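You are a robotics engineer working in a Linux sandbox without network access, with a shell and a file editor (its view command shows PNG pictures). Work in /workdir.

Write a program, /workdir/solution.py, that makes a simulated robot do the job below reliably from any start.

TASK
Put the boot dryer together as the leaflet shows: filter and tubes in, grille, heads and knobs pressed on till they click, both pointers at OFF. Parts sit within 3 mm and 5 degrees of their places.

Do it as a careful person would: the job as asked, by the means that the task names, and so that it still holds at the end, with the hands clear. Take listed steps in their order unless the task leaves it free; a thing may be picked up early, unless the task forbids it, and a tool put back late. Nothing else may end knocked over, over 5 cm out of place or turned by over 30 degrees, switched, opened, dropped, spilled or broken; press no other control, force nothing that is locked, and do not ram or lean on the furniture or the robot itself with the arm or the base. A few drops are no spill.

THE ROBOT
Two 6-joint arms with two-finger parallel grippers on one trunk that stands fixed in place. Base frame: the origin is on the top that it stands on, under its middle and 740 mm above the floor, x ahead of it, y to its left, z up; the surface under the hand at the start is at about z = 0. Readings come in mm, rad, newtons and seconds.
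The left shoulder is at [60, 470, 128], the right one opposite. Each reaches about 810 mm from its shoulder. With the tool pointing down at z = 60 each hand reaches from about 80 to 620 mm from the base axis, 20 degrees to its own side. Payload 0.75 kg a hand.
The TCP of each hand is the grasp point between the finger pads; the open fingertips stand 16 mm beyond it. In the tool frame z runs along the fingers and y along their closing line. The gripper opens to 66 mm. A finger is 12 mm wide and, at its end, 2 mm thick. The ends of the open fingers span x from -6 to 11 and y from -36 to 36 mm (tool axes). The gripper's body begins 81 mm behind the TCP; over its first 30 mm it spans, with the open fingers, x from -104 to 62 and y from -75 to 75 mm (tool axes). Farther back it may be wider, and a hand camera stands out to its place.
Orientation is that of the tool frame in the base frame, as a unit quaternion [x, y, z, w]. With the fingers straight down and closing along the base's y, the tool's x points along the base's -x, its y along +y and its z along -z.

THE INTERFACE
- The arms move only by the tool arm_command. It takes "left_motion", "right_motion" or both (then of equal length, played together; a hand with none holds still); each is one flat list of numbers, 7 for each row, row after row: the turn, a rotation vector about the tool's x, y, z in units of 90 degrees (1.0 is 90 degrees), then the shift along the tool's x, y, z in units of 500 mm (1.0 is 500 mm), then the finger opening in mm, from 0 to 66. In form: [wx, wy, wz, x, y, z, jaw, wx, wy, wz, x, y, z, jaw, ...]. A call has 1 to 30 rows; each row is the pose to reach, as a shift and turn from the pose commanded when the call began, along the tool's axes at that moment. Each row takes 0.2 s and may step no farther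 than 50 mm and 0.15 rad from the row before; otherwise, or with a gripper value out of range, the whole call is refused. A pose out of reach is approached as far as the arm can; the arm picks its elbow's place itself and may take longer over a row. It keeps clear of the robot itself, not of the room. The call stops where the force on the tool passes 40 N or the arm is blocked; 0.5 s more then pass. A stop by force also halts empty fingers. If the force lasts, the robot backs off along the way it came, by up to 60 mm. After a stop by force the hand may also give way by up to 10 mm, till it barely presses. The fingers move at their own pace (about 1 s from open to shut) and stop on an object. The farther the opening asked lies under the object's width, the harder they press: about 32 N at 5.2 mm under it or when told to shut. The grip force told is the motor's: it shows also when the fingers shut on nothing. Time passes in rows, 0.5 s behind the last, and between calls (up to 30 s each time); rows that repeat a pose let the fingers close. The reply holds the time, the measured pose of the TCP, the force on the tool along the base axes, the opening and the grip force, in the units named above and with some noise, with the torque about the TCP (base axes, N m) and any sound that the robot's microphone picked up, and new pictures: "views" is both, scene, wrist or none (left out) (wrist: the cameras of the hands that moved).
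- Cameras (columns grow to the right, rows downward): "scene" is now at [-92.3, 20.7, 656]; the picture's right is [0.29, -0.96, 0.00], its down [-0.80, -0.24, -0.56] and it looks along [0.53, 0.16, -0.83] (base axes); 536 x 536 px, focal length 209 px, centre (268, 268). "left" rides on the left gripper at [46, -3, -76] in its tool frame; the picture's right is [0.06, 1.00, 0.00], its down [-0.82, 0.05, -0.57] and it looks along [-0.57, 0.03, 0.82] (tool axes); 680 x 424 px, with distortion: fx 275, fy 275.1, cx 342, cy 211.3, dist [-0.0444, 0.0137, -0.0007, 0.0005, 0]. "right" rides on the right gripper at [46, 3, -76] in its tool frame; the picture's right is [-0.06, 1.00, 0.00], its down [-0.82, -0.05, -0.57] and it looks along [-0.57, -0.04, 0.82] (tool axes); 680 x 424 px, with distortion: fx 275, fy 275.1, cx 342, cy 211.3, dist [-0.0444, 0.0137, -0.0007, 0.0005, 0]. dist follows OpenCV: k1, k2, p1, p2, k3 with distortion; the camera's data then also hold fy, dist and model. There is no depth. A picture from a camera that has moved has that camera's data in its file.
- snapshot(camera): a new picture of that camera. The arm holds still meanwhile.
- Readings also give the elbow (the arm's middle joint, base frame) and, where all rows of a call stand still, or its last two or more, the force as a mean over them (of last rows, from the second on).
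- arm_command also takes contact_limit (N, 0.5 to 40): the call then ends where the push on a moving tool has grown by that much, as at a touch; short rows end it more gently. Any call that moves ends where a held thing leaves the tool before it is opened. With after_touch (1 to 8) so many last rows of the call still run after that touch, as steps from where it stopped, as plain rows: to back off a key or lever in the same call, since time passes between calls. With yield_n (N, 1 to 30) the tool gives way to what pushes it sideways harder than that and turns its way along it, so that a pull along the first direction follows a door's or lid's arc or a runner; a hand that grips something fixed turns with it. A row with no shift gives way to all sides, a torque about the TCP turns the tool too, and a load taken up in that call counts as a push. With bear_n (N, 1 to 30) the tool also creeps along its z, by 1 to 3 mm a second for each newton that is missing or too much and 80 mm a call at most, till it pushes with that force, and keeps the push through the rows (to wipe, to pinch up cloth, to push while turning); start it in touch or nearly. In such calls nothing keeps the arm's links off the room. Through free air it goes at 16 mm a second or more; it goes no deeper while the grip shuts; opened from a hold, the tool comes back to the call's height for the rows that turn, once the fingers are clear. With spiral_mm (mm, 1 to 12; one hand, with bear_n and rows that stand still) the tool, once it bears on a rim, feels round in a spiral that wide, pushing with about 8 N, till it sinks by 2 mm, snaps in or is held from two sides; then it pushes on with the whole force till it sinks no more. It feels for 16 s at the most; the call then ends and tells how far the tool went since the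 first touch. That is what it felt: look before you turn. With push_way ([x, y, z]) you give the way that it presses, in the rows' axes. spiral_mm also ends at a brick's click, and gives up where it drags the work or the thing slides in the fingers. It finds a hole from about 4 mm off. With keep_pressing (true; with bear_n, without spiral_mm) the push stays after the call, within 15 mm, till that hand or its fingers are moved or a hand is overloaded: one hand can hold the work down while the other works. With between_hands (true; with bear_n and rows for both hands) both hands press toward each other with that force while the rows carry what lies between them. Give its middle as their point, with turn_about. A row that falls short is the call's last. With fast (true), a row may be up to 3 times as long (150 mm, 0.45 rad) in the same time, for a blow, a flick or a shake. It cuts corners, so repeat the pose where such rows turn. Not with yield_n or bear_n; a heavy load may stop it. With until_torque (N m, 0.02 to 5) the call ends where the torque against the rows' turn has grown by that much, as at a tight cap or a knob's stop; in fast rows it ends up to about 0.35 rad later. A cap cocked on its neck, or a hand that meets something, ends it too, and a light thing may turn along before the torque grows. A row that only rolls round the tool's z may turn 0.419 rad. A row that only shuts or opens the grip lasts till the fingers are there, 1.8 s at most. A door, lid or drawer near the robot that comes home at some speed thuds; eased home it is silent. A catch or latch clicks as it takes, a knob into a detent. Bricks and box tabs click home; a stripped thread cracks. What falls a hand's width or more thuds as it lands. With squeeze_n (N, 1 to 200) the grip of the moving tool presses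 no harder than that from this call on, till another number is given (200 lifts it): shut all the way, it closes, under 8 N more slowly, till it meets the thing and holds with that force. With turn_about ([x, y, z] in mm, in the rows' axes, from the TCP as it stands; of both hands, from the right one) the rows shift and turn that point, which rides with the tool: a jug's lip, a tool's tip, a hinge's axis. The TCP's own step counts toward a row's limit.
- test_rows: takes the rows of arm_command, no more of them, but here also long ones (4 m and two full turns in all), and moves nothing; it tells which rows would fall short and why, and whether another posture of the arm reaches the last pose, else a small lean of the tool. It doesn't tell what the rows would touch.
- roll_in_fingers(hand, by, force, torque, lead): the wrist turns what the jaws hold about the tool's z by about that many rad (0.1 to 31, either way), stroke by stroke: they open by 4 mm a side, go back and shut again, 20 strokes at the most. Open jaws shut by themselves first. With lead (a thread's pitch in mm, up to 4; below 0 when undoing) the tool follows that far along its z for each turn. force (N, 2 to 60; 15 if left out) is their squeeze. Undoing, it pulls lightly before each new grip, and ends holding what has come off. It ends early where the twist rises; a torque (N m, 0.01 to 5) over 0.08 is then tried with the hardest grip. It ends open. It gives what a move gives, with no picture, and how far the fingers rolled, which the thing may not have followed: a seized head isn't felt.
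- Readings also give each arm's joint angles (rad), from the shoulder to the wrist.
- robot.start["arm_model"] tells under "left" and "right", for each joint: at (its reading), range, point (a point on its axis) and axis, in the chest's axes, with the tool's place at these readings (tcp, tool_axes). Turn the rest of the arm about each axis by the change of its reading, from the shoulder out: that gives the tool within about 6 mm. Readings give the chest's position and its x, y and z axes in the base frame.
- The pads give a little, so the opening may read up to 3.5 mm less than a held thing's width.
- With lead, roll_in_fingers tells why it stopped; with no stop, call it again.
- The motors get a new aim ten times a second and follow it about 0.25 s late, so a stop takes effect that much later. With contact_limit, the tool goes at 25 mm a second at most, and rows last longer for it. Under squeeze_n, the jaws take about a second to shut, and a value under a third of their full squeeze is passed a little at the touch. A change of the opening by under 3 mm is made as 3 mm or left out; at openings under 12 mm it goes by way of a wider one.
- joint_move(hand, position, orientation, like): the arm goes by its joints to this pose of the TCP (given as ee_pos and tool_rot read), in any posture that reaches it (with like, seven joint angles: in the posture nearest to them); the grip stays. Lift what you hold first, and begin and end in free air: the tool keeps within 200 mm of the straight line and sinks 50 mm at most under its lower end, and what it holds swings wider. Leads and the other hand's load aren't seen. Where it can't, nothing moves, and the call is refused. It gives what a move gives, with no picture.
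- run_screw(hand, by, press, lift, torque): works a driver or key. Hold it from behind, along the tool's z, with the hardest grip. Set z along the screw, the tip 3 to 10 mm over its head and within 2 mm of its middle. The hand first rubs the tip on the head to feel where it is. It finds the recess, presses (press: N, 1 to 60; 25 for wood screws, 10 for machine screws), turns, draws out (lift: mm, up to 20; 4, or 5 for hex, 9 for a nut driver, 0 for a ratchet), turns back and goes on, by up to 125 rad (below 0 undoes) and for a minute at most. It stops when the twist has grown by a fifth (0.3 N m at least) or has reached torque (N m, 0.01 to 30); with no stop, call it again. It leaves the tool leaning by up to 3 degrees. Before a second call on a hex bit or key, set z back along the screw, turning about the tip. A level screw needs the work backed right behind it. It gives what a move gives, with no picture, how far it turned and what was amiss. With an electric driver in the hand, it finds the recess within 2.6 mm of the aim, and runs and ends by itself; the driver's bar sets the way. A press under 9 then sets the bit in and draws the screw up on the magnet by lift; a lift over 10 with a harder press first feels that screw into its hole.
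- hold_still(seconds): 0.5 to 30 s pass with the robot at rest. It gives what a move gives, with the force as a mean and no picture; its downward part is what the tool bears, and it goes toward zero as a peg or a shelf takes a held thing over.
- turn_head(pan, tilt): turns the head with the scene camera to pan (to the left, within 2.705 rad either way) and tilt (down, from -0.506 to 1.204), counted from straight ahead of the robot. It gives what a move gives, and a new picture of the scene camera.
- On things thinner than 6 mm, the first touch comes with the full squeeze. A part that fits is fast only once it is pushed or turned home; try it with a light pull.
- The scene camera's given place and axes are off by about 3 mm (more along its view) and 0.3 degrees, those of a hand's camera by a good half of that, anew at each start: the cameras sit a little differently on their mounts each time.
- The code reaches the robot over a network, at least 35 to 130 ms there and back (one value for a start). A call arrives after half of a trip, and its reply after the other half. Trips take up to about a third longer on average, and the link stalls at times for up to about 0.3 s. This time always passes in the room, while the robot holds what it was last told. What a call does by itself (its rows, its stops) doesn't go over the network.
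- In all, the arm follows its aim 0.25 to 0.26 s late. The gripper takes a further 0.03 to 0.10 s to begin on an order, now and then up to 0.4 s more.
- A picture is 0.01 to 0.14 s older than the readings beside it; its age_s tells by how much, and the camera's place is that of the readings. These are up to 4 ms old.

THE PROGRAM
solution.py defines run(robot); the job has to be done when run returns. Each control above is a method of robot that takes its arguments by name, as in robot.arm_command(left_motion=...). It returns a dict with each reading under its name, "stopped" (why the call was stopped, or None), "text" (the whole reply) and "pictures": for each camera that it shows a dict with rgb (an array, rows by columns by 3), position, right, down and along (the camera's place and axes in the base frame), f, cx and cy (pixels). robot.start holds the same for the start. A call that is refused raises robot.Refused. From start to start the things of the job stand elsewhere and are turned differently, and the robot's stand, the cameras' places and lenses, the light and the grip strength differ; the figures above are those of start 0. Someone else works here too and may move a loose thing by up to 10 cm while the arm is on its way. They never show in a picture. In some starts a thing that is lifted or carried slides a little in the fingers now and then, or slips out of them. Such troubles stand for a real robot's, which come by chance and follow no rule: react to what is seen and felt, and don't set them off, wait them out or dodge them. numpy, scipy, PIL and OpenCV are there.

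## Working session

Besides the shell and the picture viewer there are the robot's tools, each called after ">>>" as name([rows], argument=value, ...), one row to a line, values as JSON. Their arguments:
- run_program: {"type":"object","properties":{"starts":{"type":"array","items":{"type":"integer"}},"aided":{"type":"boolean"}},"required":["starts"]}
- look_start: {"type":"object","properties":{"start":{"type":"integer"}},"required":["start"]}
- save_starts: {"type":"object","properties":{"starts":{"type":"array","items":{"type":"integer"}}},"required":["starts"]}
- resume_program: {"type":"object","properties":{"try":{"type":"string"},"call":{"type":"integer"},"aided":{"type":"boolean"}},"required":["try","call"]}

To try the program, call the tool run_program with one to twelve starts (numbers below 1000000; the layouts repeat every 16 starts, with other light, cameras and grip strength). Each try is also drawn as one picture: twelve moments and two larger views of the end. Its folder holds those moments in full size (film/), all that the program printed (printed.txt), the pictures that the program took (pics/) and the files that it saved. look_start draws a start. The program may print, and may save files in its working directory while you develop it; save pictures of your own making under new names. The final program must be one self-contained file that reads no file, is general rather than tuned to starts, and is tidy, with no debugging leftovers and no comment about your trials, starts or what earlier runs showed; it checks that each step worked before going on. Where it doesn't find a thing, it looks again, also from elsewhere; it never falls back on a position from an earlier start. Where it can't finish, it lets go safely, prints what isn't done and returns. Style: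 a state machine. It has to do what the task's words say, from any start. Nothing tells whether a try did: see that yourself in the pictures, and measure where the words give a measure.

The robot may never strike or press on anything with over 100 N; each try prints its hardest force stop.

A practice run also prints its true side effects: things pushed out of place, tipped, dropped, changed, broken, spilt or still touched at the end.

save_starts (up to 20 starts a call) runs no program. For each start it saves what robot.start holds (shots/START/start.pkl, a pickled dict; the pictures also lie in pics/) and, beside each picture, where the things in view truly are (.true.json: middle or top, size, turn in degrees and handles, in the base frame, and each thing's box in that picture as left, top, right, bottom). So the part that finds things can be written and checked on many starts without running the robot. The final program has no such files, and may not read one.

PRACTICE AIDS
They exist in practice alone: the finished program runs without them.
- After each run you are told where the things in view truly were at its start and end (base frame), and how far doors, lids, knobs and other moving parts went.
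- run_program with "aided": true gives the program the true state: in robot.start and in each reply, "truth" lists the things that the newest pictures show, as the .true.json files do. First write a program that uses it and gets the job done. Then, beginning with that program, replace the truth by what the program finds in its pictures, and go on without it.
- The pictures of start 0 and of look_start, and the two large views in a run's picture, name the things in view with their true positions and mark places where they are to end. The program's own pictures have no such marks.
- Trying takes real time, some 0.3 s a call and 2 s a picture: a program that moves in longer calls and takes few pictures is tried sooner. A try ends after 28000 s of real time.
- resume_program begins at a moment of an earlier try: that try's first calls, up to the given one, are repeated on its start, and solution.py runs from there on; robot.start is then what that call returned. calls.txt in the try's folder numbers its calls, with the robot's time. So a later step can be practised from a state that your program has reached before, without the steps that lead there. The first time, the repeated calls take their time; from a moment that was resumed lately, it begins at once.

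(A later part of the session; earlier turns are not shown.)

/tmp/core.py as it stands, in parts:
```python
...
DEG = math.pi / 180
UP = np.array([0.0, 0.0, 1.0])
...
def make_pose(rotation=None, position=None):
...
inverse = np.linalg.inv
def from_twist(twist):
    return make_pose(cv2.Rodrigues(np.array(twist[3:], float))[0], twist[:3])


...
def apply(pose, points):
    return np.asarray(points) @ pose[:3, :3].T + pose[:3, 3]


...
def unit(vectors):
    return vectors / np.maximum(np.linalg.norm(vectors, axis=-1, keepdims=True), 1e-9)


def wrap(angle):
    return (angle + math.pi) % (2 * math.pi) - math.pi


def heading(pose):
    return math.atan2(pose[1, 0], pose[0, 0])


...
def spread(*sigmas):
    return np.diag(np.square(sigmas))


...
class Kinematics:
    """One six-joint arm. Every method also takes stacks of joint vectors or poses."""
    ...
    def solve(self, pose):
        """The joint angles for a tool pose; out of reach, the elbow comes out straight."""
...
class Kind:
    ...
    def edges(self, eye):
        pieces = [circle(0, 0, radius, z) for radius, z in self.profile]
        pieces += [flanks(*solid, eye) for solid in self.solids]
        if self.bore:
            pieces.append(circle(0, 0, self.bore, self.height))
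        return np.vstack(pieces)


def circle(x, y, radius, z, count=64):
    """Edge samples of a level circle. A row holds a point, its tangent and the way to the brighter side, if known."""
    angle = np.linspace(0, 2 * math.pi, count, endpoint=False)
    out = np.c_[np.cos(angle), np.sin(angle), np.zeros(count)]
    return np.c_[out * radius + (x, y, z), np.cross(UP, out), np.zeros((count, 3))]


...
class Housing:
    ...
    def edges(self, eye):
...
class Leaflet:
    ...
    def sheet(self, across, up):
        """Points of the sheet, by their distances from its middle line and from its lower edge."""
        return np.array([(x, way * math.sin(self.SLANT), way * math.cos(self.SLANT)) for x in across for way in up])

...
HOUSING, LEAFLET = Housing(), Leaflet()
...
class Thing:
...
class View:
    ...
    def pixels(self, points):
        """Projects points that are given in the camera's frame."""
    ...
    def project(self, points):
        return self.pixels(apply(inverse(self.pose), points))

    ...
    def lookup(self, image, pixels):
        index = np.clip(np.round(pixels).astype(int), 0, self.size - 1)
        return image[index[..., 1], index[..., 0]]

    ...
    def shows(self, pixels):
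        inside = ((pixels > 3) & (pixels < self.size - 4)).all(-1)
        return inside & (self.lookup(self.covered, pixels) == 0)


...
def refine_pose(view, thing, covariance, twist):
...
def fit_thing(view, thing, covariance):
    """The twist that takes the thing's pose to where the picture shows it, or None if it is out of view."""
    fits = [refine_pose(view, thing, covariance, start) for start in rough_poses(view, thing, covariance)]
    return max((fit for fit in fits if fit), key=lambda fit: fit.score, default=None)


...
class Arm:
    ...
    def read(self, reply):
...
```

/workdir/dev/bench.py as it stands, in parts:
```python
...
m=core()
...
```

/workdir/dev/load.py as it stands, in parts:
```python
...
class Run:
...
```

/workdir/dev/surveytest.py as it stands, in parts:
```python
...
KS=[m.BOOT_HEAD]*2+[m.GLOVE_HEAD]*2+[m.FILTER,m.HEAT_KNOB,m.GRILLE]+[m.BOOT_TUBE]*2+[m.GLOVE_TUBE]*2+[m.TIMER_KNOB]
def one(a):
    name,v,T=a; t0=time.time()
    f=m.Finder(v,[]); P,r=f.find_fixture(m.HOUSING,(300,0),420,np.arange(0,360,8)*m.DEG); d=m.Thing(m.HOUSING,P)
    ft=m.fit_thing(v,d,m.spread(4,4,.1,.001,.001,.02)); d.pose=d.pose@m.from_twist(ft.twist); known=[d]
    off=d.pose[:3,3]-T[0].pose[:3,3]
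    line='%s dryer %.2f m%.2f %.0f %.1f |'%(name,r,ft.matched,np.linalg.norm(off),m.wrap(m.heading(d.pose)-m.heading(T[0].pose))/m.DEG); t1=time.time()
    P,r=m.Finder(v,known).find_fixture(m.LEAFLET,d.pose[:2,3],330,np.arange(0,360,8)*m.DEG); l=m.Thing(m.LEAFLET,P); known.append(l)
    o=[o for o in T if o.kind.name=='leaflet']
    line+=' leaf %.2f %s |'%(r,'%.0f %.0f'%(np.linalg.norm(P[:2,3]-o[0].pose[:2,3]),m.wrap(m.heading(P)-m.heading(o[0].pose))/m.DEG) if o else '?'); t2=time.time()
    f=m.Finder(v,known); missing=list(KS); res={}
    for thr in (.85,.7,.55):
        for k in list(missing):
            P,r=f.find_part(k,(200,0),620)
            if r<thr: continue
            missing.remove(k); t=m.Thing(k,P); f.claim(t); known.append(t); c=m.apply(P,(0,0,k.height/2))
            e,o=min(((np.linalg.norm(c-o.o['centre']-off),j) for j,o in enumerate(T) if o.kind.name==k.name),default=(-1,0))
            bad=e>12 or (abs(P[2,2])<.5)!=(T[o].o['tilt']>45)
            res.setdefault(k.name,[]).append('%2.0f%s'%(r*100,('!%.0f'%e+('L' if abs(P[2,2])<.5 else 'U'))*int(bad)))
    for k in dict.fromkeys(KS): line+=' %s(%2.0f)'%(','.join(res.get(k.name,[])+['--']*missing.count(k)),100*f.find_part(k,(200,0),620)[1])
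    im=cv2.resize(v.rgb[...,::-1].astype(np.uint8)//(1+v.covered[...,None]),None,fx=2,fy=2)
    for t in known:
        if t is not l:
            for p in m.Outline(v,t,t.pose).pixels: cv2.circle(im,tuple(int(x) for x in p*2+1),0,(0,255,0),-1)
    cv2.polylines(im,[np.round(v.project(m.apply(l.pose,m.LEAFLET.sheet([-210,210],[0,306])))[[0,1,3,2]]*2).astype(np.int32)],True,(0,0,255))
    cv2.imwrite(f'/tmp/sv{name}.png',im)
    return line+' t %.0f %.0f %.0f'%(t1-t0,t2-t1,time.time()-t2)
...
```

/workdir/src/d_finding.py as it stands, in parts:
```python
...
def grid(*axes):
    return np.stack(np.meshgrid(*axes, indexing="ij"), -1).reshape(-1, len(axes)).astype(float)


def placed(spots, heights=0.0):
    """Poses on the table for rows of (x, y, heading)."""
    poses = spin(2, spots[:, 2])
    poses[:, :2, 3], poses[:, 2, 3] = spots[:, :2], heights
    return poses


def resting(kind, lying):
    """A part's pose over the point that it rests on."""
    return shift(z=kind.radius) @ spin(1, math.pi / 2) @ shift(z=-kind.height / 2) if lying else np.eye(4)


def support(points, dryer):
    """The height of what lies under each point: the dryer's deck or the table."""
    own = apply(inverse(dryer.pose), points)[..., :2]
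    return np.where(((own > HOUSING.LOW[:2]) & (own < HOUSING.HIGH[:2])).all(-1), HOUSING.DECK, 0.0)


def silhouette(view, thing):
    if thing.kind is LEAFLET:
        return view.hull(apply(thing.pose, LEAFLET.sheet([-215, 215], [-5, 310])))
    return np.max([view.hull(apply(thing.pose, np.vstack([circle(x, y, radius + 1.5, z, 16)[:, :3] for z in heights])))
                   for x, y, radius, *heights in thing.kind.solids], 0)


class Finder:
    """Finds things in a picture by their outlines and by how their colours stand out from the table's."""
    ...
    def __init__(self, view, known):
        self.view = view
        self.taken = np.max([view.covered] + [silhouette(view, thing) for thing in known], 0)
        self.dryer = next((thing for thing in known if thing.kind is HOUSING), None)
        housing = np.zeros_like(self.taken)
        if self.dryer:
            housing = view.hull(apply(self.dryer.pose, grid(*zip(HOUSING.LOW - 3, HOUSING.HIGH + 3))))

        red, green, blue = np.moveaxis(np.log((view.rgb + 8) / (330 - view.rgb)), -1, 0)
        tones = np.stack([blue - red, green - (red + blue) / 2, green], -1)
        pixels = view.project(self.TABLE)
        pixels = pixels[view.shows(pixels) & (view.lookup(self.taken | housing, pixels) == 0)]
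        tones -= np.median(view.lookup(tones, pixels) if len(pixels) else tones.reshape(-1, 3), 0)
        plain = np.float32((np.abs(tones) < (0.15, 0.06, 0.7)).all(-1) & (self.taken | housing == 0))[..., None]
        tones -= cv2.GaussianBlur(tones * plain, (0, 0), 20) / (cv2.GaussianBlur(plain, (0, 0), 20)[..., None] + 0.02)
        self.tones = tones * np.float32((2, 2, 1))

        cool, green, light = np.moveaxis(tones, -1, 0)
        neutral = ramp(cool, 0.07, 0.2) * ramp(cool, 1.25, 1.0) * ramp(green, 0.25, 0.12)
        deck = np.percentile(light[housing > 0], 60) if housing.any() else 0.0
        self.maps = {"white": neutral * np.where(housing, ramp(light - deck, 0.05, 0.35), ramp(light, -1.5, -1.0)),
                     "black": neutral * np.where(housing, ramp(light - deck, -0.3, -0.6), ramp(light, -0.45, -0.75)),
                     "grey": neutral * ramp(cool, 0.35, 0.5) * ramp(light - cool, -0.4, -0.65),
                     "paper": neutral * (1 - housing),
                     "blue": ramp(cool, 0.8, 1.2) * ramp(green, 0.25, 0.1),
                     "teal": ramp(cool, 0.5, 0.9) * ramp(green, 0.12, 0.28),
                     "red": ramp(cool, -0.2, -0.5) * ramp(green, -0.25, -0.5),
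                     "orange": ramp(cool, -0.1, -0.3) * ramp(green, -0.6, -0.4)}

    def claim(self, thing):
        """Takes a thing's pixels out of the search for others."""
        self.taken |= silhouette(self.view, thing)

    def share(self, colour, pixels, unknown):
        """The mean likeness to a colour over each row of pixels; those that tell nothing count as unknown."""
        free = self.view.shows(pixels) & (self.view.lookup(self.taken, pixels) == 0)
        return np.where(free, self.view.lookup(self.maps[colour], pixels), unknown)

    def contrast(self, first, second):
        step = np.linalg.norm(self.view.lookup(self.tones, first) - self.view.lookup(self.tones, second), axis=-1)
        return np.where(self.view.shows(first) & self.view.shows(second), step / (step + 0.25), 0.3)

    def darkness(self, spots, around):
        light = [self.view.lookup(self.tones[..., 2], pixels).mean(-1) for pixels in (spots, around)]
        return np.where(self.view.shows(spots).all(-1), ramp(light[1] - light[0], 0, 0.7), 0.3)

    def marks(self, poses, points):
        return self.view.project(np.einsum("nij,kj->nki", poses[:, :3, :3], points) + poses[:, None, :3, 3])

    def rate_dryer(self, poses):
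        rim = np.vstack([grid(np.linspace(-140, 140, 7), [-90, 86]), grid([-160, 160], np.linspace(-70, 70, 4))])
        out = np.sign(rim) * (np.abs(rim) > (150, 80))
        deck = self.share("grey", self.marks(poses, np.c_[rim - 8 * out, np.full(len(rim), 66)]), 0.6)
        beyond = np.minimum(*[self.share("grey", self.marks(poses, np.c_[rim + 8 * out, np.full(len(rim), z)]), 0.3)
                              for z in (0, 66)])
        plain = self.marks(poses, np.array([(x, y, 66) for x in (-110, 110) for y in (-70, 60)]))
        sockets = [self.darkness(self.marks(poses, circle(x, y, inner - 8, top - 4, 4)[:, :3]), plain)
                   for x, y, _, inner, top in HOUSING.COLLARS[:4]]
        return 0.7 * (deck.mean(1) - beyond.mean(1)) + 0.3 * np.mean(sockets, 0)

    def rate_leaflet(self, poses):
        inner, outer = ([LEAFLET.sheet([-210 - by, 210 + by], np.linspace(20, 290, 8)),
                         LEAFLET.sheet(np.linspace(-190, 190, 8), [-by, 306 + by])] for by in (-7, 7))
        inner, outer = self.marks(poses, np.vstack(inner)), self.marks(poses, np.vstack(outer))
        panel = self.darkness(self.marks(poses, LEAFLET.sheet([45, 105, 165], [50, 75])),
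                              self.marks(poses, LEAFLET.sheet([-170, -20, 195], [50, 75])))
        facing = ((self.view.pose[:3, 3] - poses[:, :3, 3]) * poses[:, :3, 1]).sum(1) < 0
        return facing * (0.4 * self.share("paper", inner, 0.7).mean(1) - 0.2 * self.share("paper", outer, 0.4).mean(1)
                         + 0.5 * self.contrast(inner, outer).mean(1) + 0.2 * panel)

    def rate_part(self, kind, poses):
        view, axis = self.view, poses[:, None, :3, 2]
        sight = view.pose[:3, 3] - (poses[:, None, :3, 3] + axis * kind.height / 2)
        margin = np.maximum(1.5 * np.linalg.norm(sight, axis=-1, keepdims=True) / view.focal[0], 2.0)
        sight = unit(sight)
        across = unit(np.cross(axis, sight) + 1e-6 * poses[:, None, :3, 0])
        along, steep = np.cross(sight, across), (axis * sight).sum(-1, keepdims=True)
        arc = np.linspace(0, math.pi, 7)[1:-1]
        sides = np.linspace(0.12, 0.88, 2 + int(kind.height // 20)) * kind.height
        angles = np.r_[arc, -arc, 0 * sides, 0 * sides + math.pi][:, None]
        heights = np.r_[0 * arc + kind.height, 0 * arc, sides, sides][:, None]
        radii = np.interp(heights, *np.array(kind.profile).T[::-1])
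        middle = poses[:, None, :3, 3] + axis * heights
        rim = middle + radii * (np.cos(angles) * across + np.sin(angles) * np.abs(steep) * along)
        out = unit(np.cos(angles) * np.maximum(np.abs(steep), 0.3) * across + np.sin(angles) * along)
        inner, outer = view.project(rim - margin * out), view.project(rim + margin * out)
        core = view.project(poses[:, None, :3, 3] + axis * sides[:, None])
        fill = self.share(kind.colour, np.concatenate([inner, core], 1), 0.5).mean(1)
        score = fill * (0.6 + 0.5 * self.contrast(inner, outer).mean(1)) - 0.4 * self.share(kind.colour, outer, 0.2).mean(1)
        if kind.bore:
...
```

View /tmp/m.png

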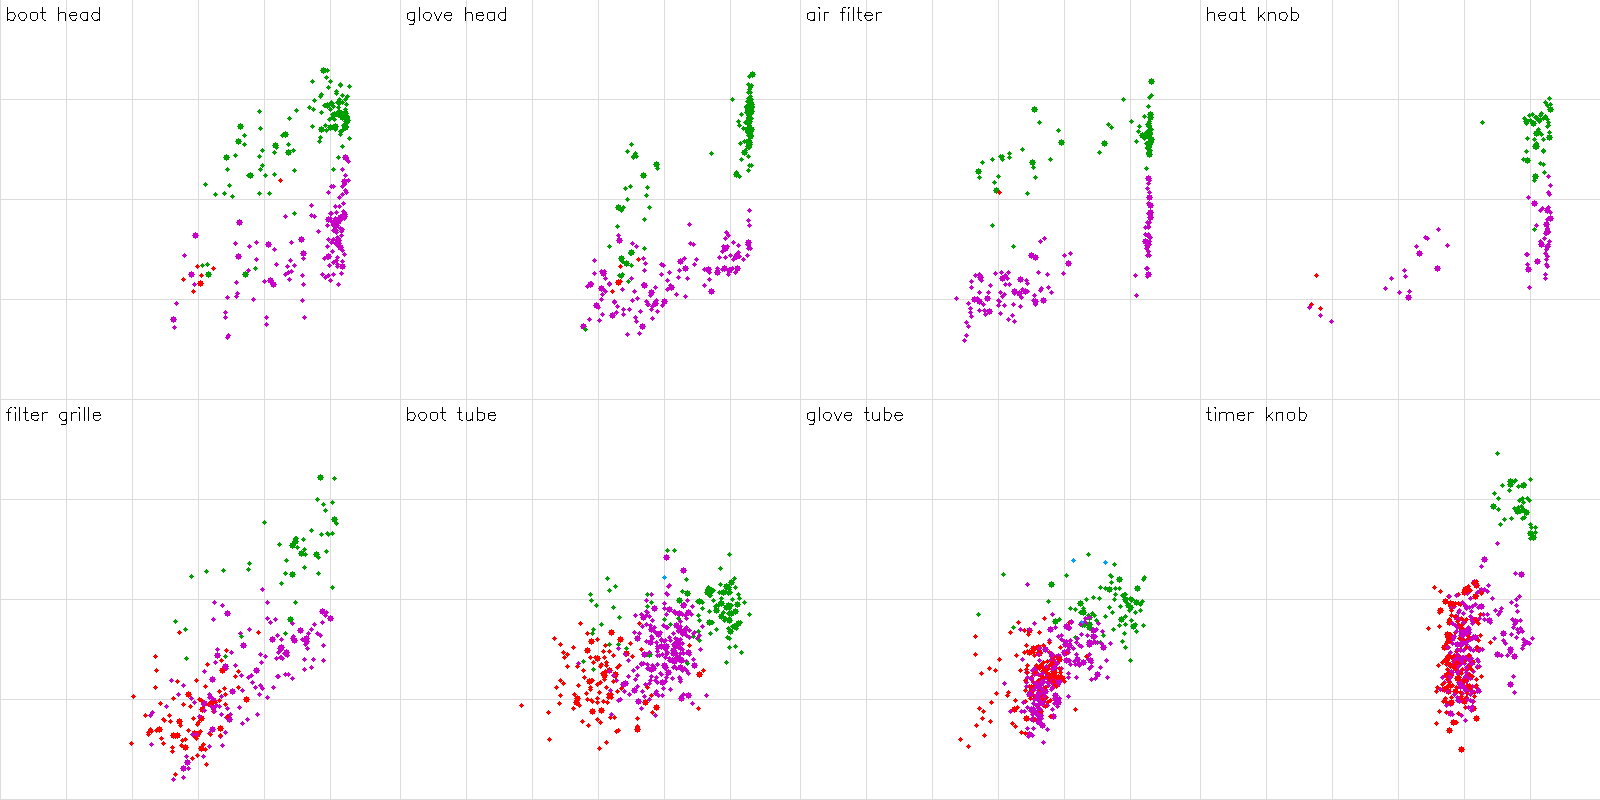

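```bash
cd /workdir && python3 - <<'EOF'
s=open('src/d_finding.py').read()
a=s.index('    def share('); b=s.index('    def contrast(')
s=s[:a]+'''    def share(self, colour, pixels, unknown):
        """The mean likeness to a colour over each row of pixels. Those that tell nothing count less, as unknown."""
        free = self.view.shows(pixels) & (self.view.lookup(self.taken, pixels) == 0)
        return np.average(np.where(free, self.view.lookup(self.maps[colour], pixels), unknown), -1, 0.4 + 0.6 * free)

'''+s[b:]
a=s.index('    def rate_dryer(')
s=s[:a]+'''    def rate_dryer(self, poses):
        rim = np.vstack([grid(np.linspace(-140, 140, 7), [-90, 86]), grid([-160, 160], np.linspace(-70, 70, 4))])
        out = np.sign(rim) * (np.abs(rim) > (150, 80))
        deck = self.share("grey", self.marks(poses, np.c_[rim - 8 * out, np.full(len(rim), 66)]), 0.6)
        beyond = np.minimum(*[self.share("grey", self.marks(poses, np.c_[rim + 8 * out, np.full(len(rim), z)])[..., None, :], 0.3)
                              for z in (0, 66)])
        plain = self.marks(poses, np.array([(x, y, 66) for x in (-110, 110) for y in (-70, 60)]))
        sockets = [self.darkness(self.marks(poses, circle(x, y, inner - 8, top - 4, 4)[:, :3]), plain)
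                   for x, y, _, inner, top in HOUSING.COLLARS[:4]]
        return 0.7 * (deck - beyond.mean(1)) + 0.3 * np.mean(sockets, 0)

    def rate_leaflet(self, poses):
        inner, outer = ([LEAFLET.sheet([-210 - by, 210 + by], np.linspace(20, 290, 8)),
                         LEAFLET.sheet(np.linspace(-190, 190, 8), [-by, 306 + by])] for by in (-7, 7))
        inner, outer = self.marks(poses, np.vstack(inner)), self.marks(poses, np.vstack(outer))
        panel = self.darkness(self.marks(poses, LEAFLET.sheet([45, 105, 165], [50, 75])),
                              self.marks(poses, LEAFLET.sheet([-170, -20, 195], [50, 75])))
        facing = ((self.view.pose[:3, 3] - poses[:, :3, 3]) * poses[:, :3, 1]).sum(1) < 0
        return facing * (0.4 * self.share("paper", inner, 0.7) - 0.2 * self.share("paper", outer, 0.4)
                         + 0.5 * self.contrast(inner, outer).mean(1) + 0.2 * panel)

    def rate_part(self, kind, poses):
        view, axis = self.view, poses[:, None, :3, 2]
        sight = view.pose[:3, 3] - (poses[:, None, :3, 3] + axis * kind.height / 2)
        margin = np.maximum(1.5 * np.linalg.norm(sight, axis=-1, keepdims=True) / view.focal[0], 2.5)
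        sight = unit(sight)
        across = unit(np.cross(axis, sight) + 1e-6 * poses[:, None, :3, 0])
        along, steep = np.cross(sight, across), (axis * sight).sum(-1, keepdims=True)
        arc = np.linspace(0, math.pi, 7)[1:-1]
        sides = np.linspace(0.12, 0.88, 2 + int(kind.height // 20)) * kind.height
        angles = np.r_[arc, -arc, 0 * sides, 0 * sides + math.pi][:, None]
        heights = np.r_[0 * arc + kind.height, 0 * arc, sides, sides][:, None]
        radii = np.interp(heights, *np.array(kind.profile).T[::-1])
        middle = poses[:, None, :3, 3] + axis * heights
        rim = middle + radii * (np.cos(angles) * across + np.sin(angles) * np.abs(steep) * along)
        out = unit(np.cos(angles) * np.maximum(np.abs(steep), 0.3) * across + np.sin(angles) * along)
        inner, outer = view.project(rim - margin * out), view.project(rim + margin * out)
        core = view.project(poses[:, None, :3, 3] + axis * sides[:, None])
        fill = self.share(kind.colour, np.concatenate([inner, core], 1), 0.5)
        rating = fill * (0.6 + 0.5 * self.contrast(inner, outer).mean(1)) - 0.4 * self.share(kind.colour, outer, 0.2)
        if kind.bore:
            mouth = self.darkness(self.marks(poses, circle(0, 0, 2, kind.height, 3)[:, :3]), core)
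            rating += np.where(axis[:, 0, 2] > 0.5, 0.3 * (mouth - 0.7), 0)
        return rating

    @staticmethod
    def peaks(rate, spots, steps, count):
        """Up to that many spots (x, y, heading) that are rated best in their neighbourhoods, with their ratings."""
        if not len(spots):
            return
        ratings = np.concatenate([rate(batch) for batch in np.array_split(spots, 1 + len(spots) // 4000)])
        nudges = np.unique(grid(*[(-step, 0, step) for step in steps]), axis=0)
        for _ in range(count):
            if ratings.max() < 0.3:
                return
            near = np.hypot(*(spots[:, :2] - spots[ratings.argmax(), :2]).T) < 3 * steps[0]
            best = spots[near][np.argsort(-ratings[near])[:8]]
            ratings[near] = 0
            for scale in (0.6, 0.4, 0.25, 0.12):
                trials = best[:, None] + nudges * scale
                finer = rate(trials.reshape(-1, 3)).reshape(len(best), -1)
                best = trials[np.arange(len(best)), finer.argmax(1)]
            yield best[finer.max(1).argmax()], finer.max()

    def seeds(self, colour, step, headings, middle, centre, reach):
        """The spots within reach of the centre whose middle, a function of the spots, shows the colour."""
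        span = np.arange(-reach, reach + 1, step)
        spots = grid(span, span, [0])
        spots = spots[np.hypot(*spots.T[:2]) <= reach] + (*centre, 0)
        spots = spots[self.share(colour, self.view.project(middle(spots))[:, None], 0) > 0.3]
        return (spots[:, None] + np.outer(headings, UP)).reshape(-1, 3)

    def find_fixture(self, kind, centre, reach):
        """The dryer or the leaflet, or None."""
        rate, colour, rise = (self.rate_dryer, "grey", 66) if kind is HOUSING else (self.rate_leaflet, None, 0)
        headings, span = np.arange(0, 360, 8) * DEG, np.arange(-reach, reach + 1, 16)
        spots = (self.seeds(colour, 16, headings, lambda spots: spots + (0, 0, rise), centre, reach) if colour
                 else grid(span + centre[0], span + centre[1], headings))
        spot, rating = max(self.peaks(lambda spots: rate(placed(spots)), spots, (16, 16, 8 * DEG), 6),
                           key=lambda peak: peak[1], default=(None, 0))
        self.rating = rating
        return Thing(kind, placed(spot[None])[0]) if rating > 0.6 else None

    def proposals(self, kind, lying, centre, reach):
        """Parts of a kind that may be there by their colour, each with the score of its edges."""
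        def poses(spots):
            return placed(spots, support(spots * (1, 1, 0), self.dryer)) @ resting(kind, lying)

        spots = self.seeds(kind.colour, 7, np.arange(0, 180, 12 if lying else 180) * DEG,
                           lambda spots: (poses(spots) @ (0, 0, kind.height / 2, 1))[:, :3], centre, reach)
        doubt = spread(0.3, 2, 2, 0.02, 0.002, 0.002) if lying else spread(2, 2, 0.3, 0.002, 0.002, 0.002)
        for spot, _ in self.peaks(lambda spots: self.rate_part(kind, poses(spots)), spots, (7, 7, lying * 12 * DEG), 5):
            for pose in poses(spot + np.outer((0, math.pi)[:1 + lying], UP)):
                part = Thing(kind, pose)
                fit = refine_pose(self.view, part, doubt, np.zeros(6))
                if fit:
                    yield part, fit.score - 0.05 * lying

    def find_parts(self, kinds, centre, reach, least):
        """Those of the wanted parts that show well enough within reach of the centre, the best match first."""
        wanted, found = list(kinds), []
        trials = [trial for kind in dict.fromkeys(kinds) for lying in (False, True)
                  for trial in self.proposals(kind, lying, centre, reach)]
        while trials:
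            ratings = [edges + self.rate_part(part.kind, part.pose[None])[0] for part, edges in trials]
            if max(ratings) < least:
                break
            part = trials[np.argmax(ratings)][0]
            part.rating = max(ratings)
            found.append(part)
            wanted.remove(part.kind)
            self.claim(part)
            trials = [trial for trial in trials if trial[0].kind in wanted]
        return found


'''
s=s.replace('''        self.taken |= silhouette(self.view, thing)
''','''        self.taken |= silhouette(self.view, thing)
        self.view.blockers.append(thing)
''').replace('''        self.view = view
        self.taken =''','''        self.view = view
        view.blockers = list(known)
        self.taken =''')
open('src/d_finding.py','w').write(s)
s=open('dev/surveytest.py').read()
a=s.index('    f=m.Finder(v,[])'); b=s.index('    im=cv2.resize')
s=s[:a]+'''    f=m.Finder(v,[]); d=f.find_fixture(m.HOUSING,(300,0),420)
    if d is None: return name+' no dryer'
    ft=m.fit_thing(v,d,m.spread(4,4,.1,.001,.001,.02)); d.pose=d.pose@m.from_twist(ft.twist); known=[d]
    off=d.pose[:3,3]-T[0].pose[:3,3]
    line='%-3s dryer %.2f m%.2f %2.0f %4.1f |'%(name,f.rating,ft.matched,np.linalg.norm(off),m.wrap(m.heading(d.pose)-m.heading(T[0].pose))/m.DEG); t1=time.time()
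    f=m.Finder(v,known); l=f.find_fixture(m.LEAFLET,d.pose[:2,3],330)
    if l is None: return line+' no leaflet'
    known.append(l); P=m.inverse(d.pose)@l.pose
    line+=' leaf %.2f %4.0f %4.0f %4.0f |'%(f.rating,*P[:2,3],m.heading(P)/m.DEG); t2=time.time()
    f=m.Finder(v,known); missing=list(KS); res={}
    for thr in (1.3,1.1,.9):
        for t in f.find_parts(missing,(200,0),620,thr):
            k=t.kind; P=t.pose; missing.remove(k); known.append(t); c=m.apply(P,(0,0,k.height/2))
            e,o=min(((np.linalg.norm(c-o.o['centre']-off),j) for j,o in enumerate(T) if o.kind.name==k.name),default=(-1,0))
            bad=e>15 or (abs(P[2,2])<.5)!=(T[o].o['tilt']>45)
            res.setdefault(k.name,[]).append('%2.0f%s'%(t.rating*100,('!%.0f'%e+('L' if abs(P[2,2])<.5 else 'U'))*int(bad)))
    ex={t.kind:t.rating for t in f.find_parts(list(dict.fromkeys(KS)),(200,0),620,.85)}
    for k in dict.fromkeys(KS): line+=' %s%s'%(','.join(res.get(k.name,[])+['--']*missing.count(k)),'(%.0f)'%(100*ex[k]) if k in ex else '')
'''+s[b:]
open('dev/surveytest.py','w').write(s)
EOF
cd dev && OMP_NUM_THREADS=1 python3 surveytest.py
```

```text
                                        bootH      gloveH     filt   heat   grille bootT      gloveT     timer
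p0  dryer 0.86 m0.90 10 -0.7 | leaf 0.79  -49  105   -0 | 140,118 172,165 170 157 158(106) 135,128 120,118(91) 145(106) t 1 2 12
p1  dryer 0.95 m0.94  5 -0.6 | leaf 0.87  -14  123    1 | 162,161 156,148 155 158 133 141,136 123,113 152(107) t 1 2 7
p11 dryer 0.88 m0.90  3  0.0 | leaf 0.83  -33  128   13 | 160,158 165,161 163 153 157(89) 140,139 122,125 156(95) t 1 2 10
p13 dryer 0.96 m0.94  5  0.3 | leaf 0.79   22  136   -2 | 165,160 164,162 156 154 140(85) 139,139 145,134 161 t 1 2 5
p15 dryer 0.94 m0.90  2 -0.2 | leaf 0.82 -121  152    2 | 162,151 164,157 156 150 124 135,109 137,122 156(89) t 1 2 7
p3  dryer 0.93 m0.90  6  0.9 | leaf 0.83  -75  152    0 | 159,156(87) 165,164 159 164 141(94) 143,139(90) 139,138 157(86) t 1 2 6
p4  dryer 0.94 m0.94  4 -0.7 | leaf 0.81   68  131   -8 | 161,158 159,157 157 158 140 145,138 141,139 154 t 1 2 5
p7  dryer 0.93 m0.91  5  0.5 | leaf 0.86   45  129   -5 | 161,156 159,156 158 145 145(96) 138,136 141,133(90) 153(99) t 1 2 6
s0  dryer 0.84 m0.89 10 -0.6 | leaf 0.70  -40  308   82 | 160,106 169,169 167 158 161(118) 137,122!82L(86) 126,125(118) 149(120) t 1 2 10
s1  dryer 0.94 m0.94  5 -0.6 | leaf 0.87  -14  123    1 | 162,161 156,148 155 158 139 141,134 126,113 153(104) t 1 2 7
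s2  dryer 0.75 m0.93  8  0.2 | leaf 0.65  -98  356   93 | 162,158 159,155 160 158 153(94) 135,103!230U 121,94(89) 159(105) t 0 2 7
s3  dryer 0.93 m0.90  6  1.0 | leaf 0.83  -73  153    1 | 161,157 165,164 158 165 142(94) 142,140 141,137 158(90) t 1 2 6
s4  dryer 0.90 m0.94  4 -0.7 | leaf 0.70  -18  349   84 | 161,157 158,158 154 158 142(108) 139,112!85L 138,137(98) 155(130) t 1 2 6
s5  dryer 0.93 m0.94  8 -0.1 | leaf 0.67  -51 -323  -98 | 157,157 163,162 156 164 152(99) 133,109(91) 141,141(91) 154(117) t 1 2 7
s6  dryer 0.93 m0.94  8 -0.5 | leaf 0.69 -193  188  -58 | 163,160 170,166 155 158 148(129) 141,138 136,133(98) 156(96) t 1 2 7
s7  dryer 0.93 m0.92  5  0.5 | leaf 0.85   45  128   -5 | 162,155 157,157 159 145 141(104) 139,136(89) 143,132(88) 155(88) t 1 2 6
s8  dryer 0.90 m0.94  7 -0.3 | leaf 0.85   22  157   -9 | 164,162 164,160 157 161 145 141,128(104) 132,125(93) 158 t 0 2 6
s9  dryer 0.71 m0.88  8 -0.9 | leaf 0.65 -243  157  -53 | 162,159 161,159 164 158 157 135,129 115,-- 159(111) t 0 2 6
s10 dryer 0.85 m0.93  9 -0.1 | leaf 0.83  -51  150    0 | 167,164 168,165 159 162 137(90) 149,140(107) 138,137 150(87) t 1 2 7
s11 dryer 0.85 m0.89  3 -0.0 | leaf 0.69 -203  165  -61 | 161,160 167,163 158 155 156(90) 138,137(96) 120,121(108) 158(118) t 1 2 11
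s12 dryer 0.89 m0.92  3 -0.4 | leaf 0.81  -15  114    3 | 161,153 162,159 158 166 144(92) 142,139(108) 138,136(89) 155(93) t 1 2 6
s13 dryer 0.92 m0.94  5  0.2 | leaf 0.70 -108  348   92 | 164,159 163,163 156 154 140(105) 137,118 139,134(100) 161(113) t 1 2 6
s14 dryer 0.95 m0.85  7 -0.3 | leaf 0.80   29  117    2 | 152,150 152,147 149 148 117(90) 134,132(98) 137,136 149 t 1 2 6
s15 dryer 0.95 m0.90  2 -0.1 | leaf 0.73 -137  150    4 | 161,153 163,157 154 149 129 106!86L,100 138,126 154 t 1 2 7
s16 dryer 0.88 m0.91  2 -0.4 | leaf 0.71 -192  172  -65 | 160,149 161,154 159 159 140!348L(132) 126,123 141,128(103) 145(98) t 1 2 7
s17 dryer 0.92 m0.94  1  0.1 | leaf 0.84  -19  124    0 | 166,159 159,158 160 151 139 143,143 125,118(89) 155(115) t 1 2 7
s18 dryer 0.79 m0.92  6 -0.2 | leaf 0.68 -195   20   26 | 165,164 166,162 159 159 161(88) --,-- --,--(89) 156(105) t 0 2 7
s19 dryer 0.94 m0.93  9  0.6 | leaf 0.75  -92  156  -11 | 163,155 160,159 166 160 135(95) 130,124 134,100 158(102) t 1 2 7
s20 dryer 0.91 m0.92  5 -0.7 | leaf 0.68  -50  350   83 | 160,158 158,157 160 153 139(107) 136,112!89L 128,118(86) 157(115) t 1 2 7
s21 dryer 0.92 m0.90  7  0.1 | leaf 0.65   54 -324  -93 | 157,156 164,163 160 162 107(101) 130,105!92L(87) 129,126(94) 151(112) t 1 2 8
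s22 dryer 0.86 m0.94  2 -0.6 | leaf 0.68 -173  176  -71 | 160,157 169,163 163 151 135(108) 135,124 95,95(92) 160(114) t 0 2 7
s23 dryer 0.93 m0.93  5  0.3 | leaf 0.85   44  127   -5 | 163,160 153,151 161 146 142 144,135 148,138 153 t 1 2 6
s24 dryer 0.92 m0.84 12 -0.7 | leaf 0.82   20  155   -9 | 152,148(94) 165,165 162 158 156 130,118 127,113!16L(102) 154(96) t 1 2 7
s25 dryer 0.75 m0.27 19  0.3 | leaf 0.67 -222  204  -66 | 156!19U,149!20U 161!22U,156!19U 156!21U 150!25U 154!22U 142!20U,137!20U 149!24U,140!18U(90) 155!20U(91) t 0 2 5
s26 dryer 0.90 m0.89  4 -0.4 | leaf 0.78  -50  149    4 | 162,159 160,158 154 153 128 140,124(105) 137,135 149 t 1 2 6
s27 dryer 0.72 m0.95  9  0.1 | leaf 0.67 -227  147  -50 | 161,158 162,158 156 156 105!18L 135,116 128,105(92) 156 t 0 2 7
s28 dryer 0.93 m0.91  4 -0.1 | leaf 0.81  -15  126    4 | 158,150(87) 159,157 158 161 150(86) 134,132 135,129(102) 153 t 1 2 6
s29 dryer 0.89 m0.91  8  0.1 | leaf 0.67 -118  152  -58 | 165,161(88) 166,163 161 159 157 137,104 138,130(98) 159(89) t 1 2 7
s30 dryer 0.95 m0.91  7 -0.4 | leaf 0.80   29  111    1 | 164,154 163,162 162 161 125(89) 140,137(109) 143,135(86) 157 t 1 2 5
s31 dryer 0.97 m0.91  3 -0.3 | leaf 0.69 -127  201  -54 | 161,158 168,167 162 157 120(113) 114!88L,103!80L(98) 137,114(98) 164(115) t 0 2 9
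s33 dryer 0.91 m0.97 12  0.0 | leaf 0.86  -21  126    1 | 169,166 162,158 158 161 115(87) 143,140 136,100!73L(87) 154(108) t 1 2 8
s39 dryer 0.97 m0.89  6  0.8 | leaf 0.86   44  127   -6 | 159,155 160,152 156 136 143 144,122 142,138 155(89) t 1 2 7
s40 dryer 0.95 m0.90  4 -0.4 | leaf 0.87   19  151   -9 | 164,156 159,154 156 162 149 135,129(103) 134,117(87) 155 t 1 2 6
s56 dryer 0.91 m0.93  9 -0.1 | leaf 0.85   22  156   -8 | 166,162(91) 163,161 160 162 157 143,134(110) 140,135(87) 158(94) t 1 2 5
```

```bash
cd /workdir && sed -i 's/ramp(light, -0.45, -0.75)/ramp(light, -0.35, -0.65)/' src/d_finding.py
grep -E "near|over|settle|down|pre |closed" runs/007_start12/printed.txt | cut -c1-110 | head -64
```

```text
   pre miss [ 1.2  -1.22  4.75] [-0.88 -0.81  0.07] F [ 0.4 -0.5  1.5] gap 66.0
   down miss [ 0.73 -1.4   5.09] [-0.06 -0.05 -0.04] F [-0.5 -0.7  0.7] gap 66.0
   settle miss [-0.12  0.5   0.32] [0.05 0.15 0.04] F [-0.2 -0.3  2.5] gap 66.0
   settle miss [-0.52  0.8  -0.57] [0.14 0.22 0.06] F [-0.6  0.2  1.7] gap 66.0
   closed miss [-0.02  0.84 -0.79] [ 0.13 -0.12  0.17] F [ 0.2 -0.3  6.4] gap 40.0
   over miss [-0.88  1.73 -4.49] [ 0.44  0.09 -0.12] F [-2.7  2.1 -1.2] gap 40.0
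   over miss [ 0.53 -0.45  3.09] [-0.16  0.19  0.04] F [-1.4  0.8  1.4] gap 40.0
   near miss [ 1.39 -1.89  2.3 ] [-0.28 -0.02  0.1 ] F [-0.4 -0.4  2.2] gap 40.0
   near miss [ 0.53  0.36 -0.91] [-0.06 -0.11  0.17] F [ 1.2 -1.7  1.7] gap 40.0
   near miss [0.74 0.26 0.01] [-0.16 -0.07  0.16] F [ 0.6 -0.9  1.8] gap 40.0
   pre miss [ 0.29  1.12 -0.85] [ 0.14 -0.23  0.01] F [-0.7  0.4  1.9] gap 66.0
   down miss [-3.47  5.64  0.9 ] [ 1.08  0.17 -0.2 ] F [-1.   4.1  0.9] gap 66.0
   settle miss [-2.45 -0.96  0.88] [-0.21  0.25 -0.25] F [-1.   2.9  1.4] gap 66.0
   settle miss [ 0.6  -2.    0.56] [-0.52 -0.22 -0.09] F [-1.1  3.2  1.6] gap 66.0
   closed miss [ 1.01 -2.    0.56] [-0.53 -0.21  0.01] F [-1.1  2.9  0.1] gap 56.8
   over miss [-3.17  2.94  6.1 ] [-0.95 -0.6  -0.14] F [-2.4  2.8 -1. ] gap 56.8
   over miss [-0.73  0.28 -0.67] [0.31 0.43 0.16] F [-2.1  3.3 -0.3] gap 56.8
   near miss [ 1.98 -1.68  3.81] [-0.22 -0.29 -0.08] F [-1.5  1.7  1. ] gap 56.8
   near miss [ 1.55 -0.71  0.92] [-0.37 -0.35  0.06] F [ 0.6 -1.1  1.4] gap 56.8
   near miss [0.52 0.15 0.41] [ 0.03 -0.   -0.01] F [-1.6  1.5  1. ] gap 56.8
   pre miss [-2.28 -0.04  2.18] [-0.45  0.   -0.1 ] F [-0.1 -0.2  2. ] gap 66.0
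   down miss [-3.29  3.65  0.71] [ 0.64  0.6  -0.11] F [-1.2  4.5 -0.1] gap 66.0
   settle miss [-1.12 -0.51 -0.22] [ 0.17  0.13 -0.17] F [-2.   5.8  0.3] gap 66.0
   settle miss [ 1.64 -1.85  0.54] [-0.49 -0.39  0.14] F [-0.9  4.3  0.4] gap 66.0
   closed miss [ 1.63 -1.67  0.44] [-0.35 -0.3   0.15] F [-0.4  4.1 -0.1] gap 30.8
   over miss [0.55 0.97 0.06] [-0.    0.05  0.13] F [0.7 0.6 2.8] gap 30.8
   over miss [-0.04 -0.39  0.15] [ 0.04 -0.12 -0.15] F [-0.1 -0.5  0.8] gap 30.8
   near miss [-0.58 -0.22  0.68] [-0.03  0.2  -0.22] F [ 0.  -1.9  1.6] gap 30.8
   near miss [-0.14 -0.58 -0.42] [-0.03  0.19 -0.2 ] F [-0.3  0.2  1.8] gap 30.8
   near miss [ 0.13  0.77 -0.99] [ 0.15 -0.05  0.49] F [ 0.4 -0.2  1.3] gap 30.8
   pre miss [2.81 1.63 1.72] [ 0.06 -0.29  0.21] F [-0.6  0.7  2.1] gap 66.0
   down miss [3.31 0.33 4.63] [-0.3  -0.13 -0.07] F [0.4 0.1 1.5] gap 66.0
   settle miss [ 0.43  0.03 -0.17] [-0.1  -0.27 -0.2 ] F [0.  1.  2.8] gap 66.0
   settle miss [-0.86  0.62 -0.67] [-0.13 -0.16  0.18] F [-0.5 -1.6  0.8] gap 66.0
   closed miss [-1.68  0.32 -0.77] [-0.08  0.08  0.06] F [-1.4 -1.4  0.1] gap 31.2
   over miss [ 1.72  0.2  -0.25] [-0.22 -0.36  0.13] F [-2.2 -5.5 -1.9] gap 31.2
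   over miss [-0.13  1.8   2.82] [ 0.38 -0.07 -0.34] F [0.2 0.6 2.1] gap 31.2
   near miss [-0.64  1.74  1.47] [ 0.34 -0.03  0.33] F [0.5 0.1 1.6] gap 31.2
   near miss [-1.3  -0.48 -1.37] [-0.46  0.47 -0.05] F [-2.6 -4.6 -0.5] gap 31.2
   near miss [-0.22  0.57 -2.19] [-0.11  0.13  0.  ] F [0.8 2.  1.4] gap 31.2
   pre miss [ 1.7  -1.85 -3.65] [ 0.05 -0.24 -0.16] F [ 2.3 -3.4  0.4] gap 65.6
   down miss [ 0.71 -2.14  2.36] [ 0.37  0.45 -0.09] F [ 2.3 -3.5 -0.6] gap 65.6
   settle miss [ 0.48 -0.04 -1.53] [0.17 0.1  0.19] F [ 4.3 -4.6  0.4] gap 65.6
   settle miss [ 0.38  0.15 -1.13] [0.18 0.1  0.19] F [ 3.9 -2.7 -0.9] gap 65.6
   closed miss [0.38 0.45 0.07] [ 0.01 -0.05  0.07] F [ 4.2 -3.3 -0.3] gap 29.6
   over miss [-1.36 -0.71 -2.1 ] [ 0.28 -0.14  0.05] F [-3.6  5.7 -2. ] gap 29.6
   over miss [-0.38 -1.37  3.57] [-0.2  -0.02  0.12] F [ 1.5 -1.9  1.9] gap 29.6
   near miss [-0.6   0.13 -4.86] [ 0.25  0.18 -0.27] F [ 0.8 -2.3  0.6] gap 29.6
   near miss [-0.61  0.63 -3.08] [ 0.34  0.17 -0.1 ] F [-2.5  3.6 -2.2] gap 29.6
   near miss [-0.21  0.72 -1.86] [ 0.27  0.33 -0.04] F [-2.9  2.5 -1.5] gap 29.6
   pre miss [-0.34  1.2   3.33] [-0.15 -0.46  0.11] F [-1.2 -1.2  1.9] gap 65.6
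   down miss [0.11 2.37 6.19] [ 0.1  -0.13 -0.  ] F [-0.5 -0.2  2.5] gap 65.6
   settle miss [ 0.46  1.2  -0.8 ] [ 0.33 -0.    0.24] F [-0.1  0.1  2.3] gap 65.6
   settle miss [-0.21  0.37 -1.06] [ 0.04  0.23 -0.23] F [0.9 0.3 1.5] gap 65.6
   closed miss [-0.42  0.27 -1.26] [ 0.04  0.23 -0.23] F [ 2.8 -1.2  2.5] gap 29.2
   over miss [ 0.73 -2.49 -7.98] [0.32 0.77 0.06] F [ 4.6 -3.3  1.7] gap 29.2
   over miss [-0.87 -0.96  0.72] [ 0.    0.02 -0.02] F [ 4.1 -2.9  0.2] gap 29.2
   near miss [-1.46 -0.1   1.07] [0.04 0.05 0.01] F [ 4.5 -2.6  1.2] gap 29.2
   near miss [0.58 0.92 1.98] [-0.16 -0.26  0.02] F [ 2.2 -0.9  1.4] gap 29.2
   near miss [0.19 1.43 0.58] [-0.16 -0.26  0.04] F [ 3.4 -2.1  1. ] gap 29.2
   pre miss [-1.4  -0.41 -0.28] [ 0.07 -0.2  -0.14] F [ 1.3 -0.7  1.6] gap 66.0
   down miss [-1.88  0.67  6.19] [-0.17 -0.55  0.22] F [-0.1 -0.5  2.1] gap 66.0
   settle miss [-0.43  0.25 -0.35] [ 0.25  0.18 -0.1 ] F [-0.7 -0.7  0.1] gap 66.0
   settle miss [-0.13  0.05 -1.04] [0.07 0.31 0.09] F [ 0.2 -0.7  1.5] gap 66.0
```

```bash
cd /workdir && cut -c1-210 runs/008_start12/printed.txt | head -24; grep -E "left the tool|heard" runs/007_start12/printed.txt | cut -c1-400 | head -5
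```

```text
['stopped', 'text', 'clock', 'left_ee_pos', 'left_tool_rot', 'left_contact_force', 'left_moment', 'left_finger_gap', 'left_gripper_force', 'left_joint angles', 'left_elbow', 'right_ee_pos', 'right_tool_rot', 'r
3 pos [348.9  33.2 104.6] dq [ 0.42 -8.93  1.14 -1.15 -3.58  0.84] tau [ 0.01 -0.57 -0.62  0.06 -0.2   0.05] w [ 0.59  1.2   1.15 -0.1   0.09 -0.04] ([81.0, 102.0], -96.0, 1)
6 pos [349.1  33.2 102.7] dq [ 0.48 -7.22  1.43 -0.34 -3.53  1.63] tau [-0.2  -0.7  -0.69 -0.06 -0.24  0.01] w [ 0.88  0.87  1.3  -0.08  0.03 -0.01] ([79.0, 101.0], -96.0, 1)
9 pos [349.8  33.4 101.3] dq [ 0.62 -5.61  3.21  2.22 -3.19 -1.05] tau [ 0.1  -0.76 -0.63  0.02 -0.13 -0.  ] w [ 0.27  0.81  1.52 -0.13  0.06  0.  ] ([77.0, 99.0], -96.0, 2)
12 pos [349.8  33.3  99.1] dq [ 1.21 -5.9   6.93  0.58 -8.62  1.79] tau [ 0.05 -2.74 -1.48  0.01 -0.01 -0.01] w [-0.43 -0.6   5.16 -0.22  0.1   0.01] ([75.0, 97.0], -96.0, 2)
15 pos [350.   33.4  98.9] dq [  1.77  -2.59  10.1   -0.56 -12.48   2.65] tau [ 0.02 -4.67 -2.17  0.04  0.18  0.01] w [-1.52 -2.57  8.69 -0.25  0.14  0.  ] ([75.0, 96.0], -96.0, 1)
18 pos [350.5  33.1  92.8] dq [ 1.75 -4.54  2.66  2.85 -2.   -0.23] tau [-0.17 -0.96 -0.74 -0.01 -0.16  0.04] w [ 0.57  0.55  1.8  -0.1   0.06 -0.04] ([68.0, 91.0], -96.0, 4)
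21 pos [350.7  33.1  90.7] dq [ 1.72 -3.06  2.74  4.03 -1.82 -0.81] tau [-0.1  -4.4  -2.77 -0.05 -0.5  -0.01] w [ 0.18  0.05  7.77 -0.14  0.   -0.02] ([66.0, 90.0], -96.0, 3)
24 pos [350.7  33.1  90.6] dq [ 2.04  1.22  4.59  2.98 -5.31 -0.2 ] tau [-0.03 -6.   -3.23  0.03 -0.25  0.01] w [-1.07 -1.9  10.78 -0.17  0.07 -0.02] ([66.0, 89.0], -96.0, 3)
27 pos [350.8  33.   90.6] dq [ 2.72  5.98  5.87  1.45 -8.41  2.07] tau [ 0.04 -6.98 -3.33  0.08  0.02  0.01] w [-2.26 -3.77 12.63 -0.16  0.11  0.  ] ([66.0, 89.0], -96.0, 3)
30 pos [350.8  32.9  90.5] dq [ 2.78 11.75  4.7   1.59 -8.63  1.98] tau [ 0.02 -8.32 -3.51  0.01  0.37 -0.02] w [-3.62 -6.21 15.21 -0.24  0.08  0.01] ([66.0, 89.0], -96.0, 3)
33 pos [350.8  32.8  90.4] dq [ 2.01 17.19  4.33  4.79 -9.93 -2.07] tau [-0.03 -9.11 -3.38  0.01  0.76 -0.04] w [-4.8  -8.59 16.81 -0.25  0.13  0.05] ([66.0, 89.0], -96.0, 3)
36 pos [350.9  32.8  90.3] dq [  2.87  20.52   8.28   2.36 -16.36  -0.35] tau [ 0.09 -9.89 -3.05  0.08  1.28 -0.  ] w [ -6.82 -11.5   18.4   -0.25   0.15   0.01] ([66.0, 89.0], -96.0, 3)
   #14 t=178.4 arm_command {} | heard: snap
39 pos [351.   33.4  88.6] dq [  1.88  23.73   5.5    4.5  -10.4   -3.99] tau [ -0.02 -10.37  -3.86   0.09   0.81   0.04] w [-5.6  -9.66 19.12 -0.26  0.17 -0.03] ([66.0, 88.0], -96.0, 1)
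('more', 3) pos [351.4  34.   87.6] dq [  2.28  24.94   9.59   3.37 -13.06  -3.22] tau [  0.01 -10.67  -3.95   0.12   0.81   0.03] w [ -5.84 -10.03  19.61  -0.22   0.18  -0.01] ([66.0, 88.0], -96.0, 1)
('more', 6) pos [351.8  34.9  85.8] dq [ 1.59 26.81  8.64  5.11 -7.27 -5.34] tau [  0.01 -10.29  -3.99   0.08   0.63   0.03] w [-5.26 -8.95 18.92 -0.26  0.15 -0.03] ([66.0, 88.0], -96.0, 1)
relaxed pos [351.6  35.   86. ] dq [ -0.95 -10.62  -0.24   2.1   -1.12  -3.65] tau [ 0.1  -2.42 -1.34  0.25 -0.12  0.08] w [-0.44 -0.5   4.4   0.01  0.25  0.02] ([66.0, 88.0], -96.0, 1)
('turn', 5) pos [351.6  35.   86.2] dq [ -1.19  -8.01  -5.19   1.19   5.17 -10.04] tau [ 0.29 -0.37  0.13  0.26  0.22  0.1 ] w [-1.25 -1.07  0.73  0.1   0.14 -0.03] ([66.0, 87.0], -92.0, 0)
('turn', 10) pos [351.8  34.5  86.5] dq [ -0.74  -2.07 -16.49  -0.77  17.77  -3.32] tau [0.17 0.4  0.49 0.05 0.13 0.05] w [-0.98 -0.85 -0.89  0.14 -0.09 -0.08] ([66.0, 87.0], -87.0, 0)
('turn', 15) pos [351.8  34.6  86.7] dq [-1.89 -4.67 -9.6   2.72  8.6  -7.34] tau [0.53 0.26 0.72 0.08 0.31 0.02] w [-2.28 -1.86 -0.7   0.2  -0.18 -0.08] ([66.0, 87.0], -83.0, 0)
('turn', 0) pos [352.5  36.2  86. ] dq [  0.99 -13.99   4.52  -4.32   0.87   8.77] tau [ 0.04 -2.16 -2.83  0.09 -1.43  0.  ] w [3.02 5.31 3.15 0.08 0.02 0.02] ([66.0, 87.0], -91.0, 0)
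('pull', 3) pos [352.5  36.2  86. ] dq [  0.99 -16.84  -0.92  -4.54   9.16   9.12] tau [ 0.14  0.66 -1.3   0.06 -1.28  0.  ] w [ 3.32  6.24 -1.9   0.14 -0.07  0.  ] ([66.0, 87.0], -90.0, 0)
('pull', 6) pos [352.   35.4  85.8] dq [ -0.16 -18.61  -7.74  -0.41  13.94   5.1 ] tau [ 0.21  3.5   0.54  0.04 -0.93  0.02] w [ 3.03  6.05 -6.96  0.23 -0.15 -0.03] ([66.0, 87.0], -90.0, 0)
   #58 t=91.3 arm_command {'bear_n': 20, 'spiral_mm': 4, 'push_way': [0.36345194550934523, -0.021837139516634827, 0.9313569791670664]} | the left tool went since the first touch: [-0.7, 0.5, -1.5] / heard: snap / stopped in row 3 (left hand): it sank and bears again, or is held from two sides; the commanded pose is now the measured one
   #85 t=127.2 arm_command {'bear_n': 20, 'spiral_mm': 4, 'push_way': [0.36623478936122483, -0.025070568472072164, 0.9301846836290235]} | the left tool went since the first touch: [0.0, 0.0, -2.4] / heard: snap / stopped in row 3 (left hand): it sank and bears again, or is held from two sides; the commanded pose is now the measured one
   #271 t=472.6 arm_command {'bear_n': 20, 'spiral_mm': 4, 'push_way': [0.63263024648167, -0.015458011336180888, 0.7742996972245773]} | the left tool went since the first touch: [3.7, -4.7, -8.3] / heard: snap / stopped in row 3 (left hand): it sank and bears again, or is held from two sides; the commanded pose is now the measured one
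   #286 t=491.9 arm_command {} | stopped in row 4 (left hand): the held thing left the tool; the commanded pose is now the measured one
```

```bash
cd /workdir && cat > dev/trail.py <<'EOF'
from load import *
m=core()
def series(name):
    r=Run(name); st=r.log[0][2]; out={}
    rd=lambda x,s:m.make_pose(m.Rotation.from_quat(x[s+'_tool_rot']).as_matrix(),x[s+'_ee_pos'])
    for s in ('left','right'):
        K=m.Kinematics(st['arm_model'][s],np.round(st['chest position'])); C=rd(st,s); q=K.solve(C); R=[]; ok=True
        for n,(nm,kw,x) in enumerate(r.log):
            if nm!='arm_command' or s+'_motion' not in kw: continue
            rows=np.reshape(kw[s+'_motion'],(-1,7)); P=[C]+[C@m.from_twist(np.r_[w[3:6]*500,w[:3]*np.pi/2]) for w in rows]; Q=K.solve(np.array(P)); C=P[-1]
            q1=K.solve(rd(x,s))
            if x['stopped']: C=rd(x,s); ok=True
            elif 'bear_n' in kw: ok=False
            elif ok: R.append((n,Q,q.copy(),q1,np.linalg.norm(x[s+'_contact_force'])))
            q=q1
        out[s]=R
    return out
if __name__=='__main__':
    ims=[]
    for name in sys.argv[1:]:
      for s,R in series(name).items():
        row=[]
        for j in range(6):
            im=np.full((270,266,3),255,np.uint8); cv2.line(im,(133,0),(133,270),(200,)*3)
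            for g in range(-30,31,10): cv2.line(im,(0,135-g*4),(266,135-g*4),(220,)*3 if g else (120,)*3)
            for n,Q,q0,q1,F in R:
                if len(Q)>6 or F>9: continue
                d=(q1-q0)[j]*1000; cv2.circle(im,(int(133+np.sign(d)*np.sqrt(abs(d))*12),int(135-(Q[-1]-q1)[j]*4000)),2,(0,0,255) if Q[-1][j]>Q[0][j] else (255,0,0),-1)
            row.append(im)
        ims.append(np.hstack(row))
    cv2.imwrite('/tmp/m.png',np.vstack(ims))
EOF
cd dev && python3 trail.py 007_start12
```

```text
(no output)
```

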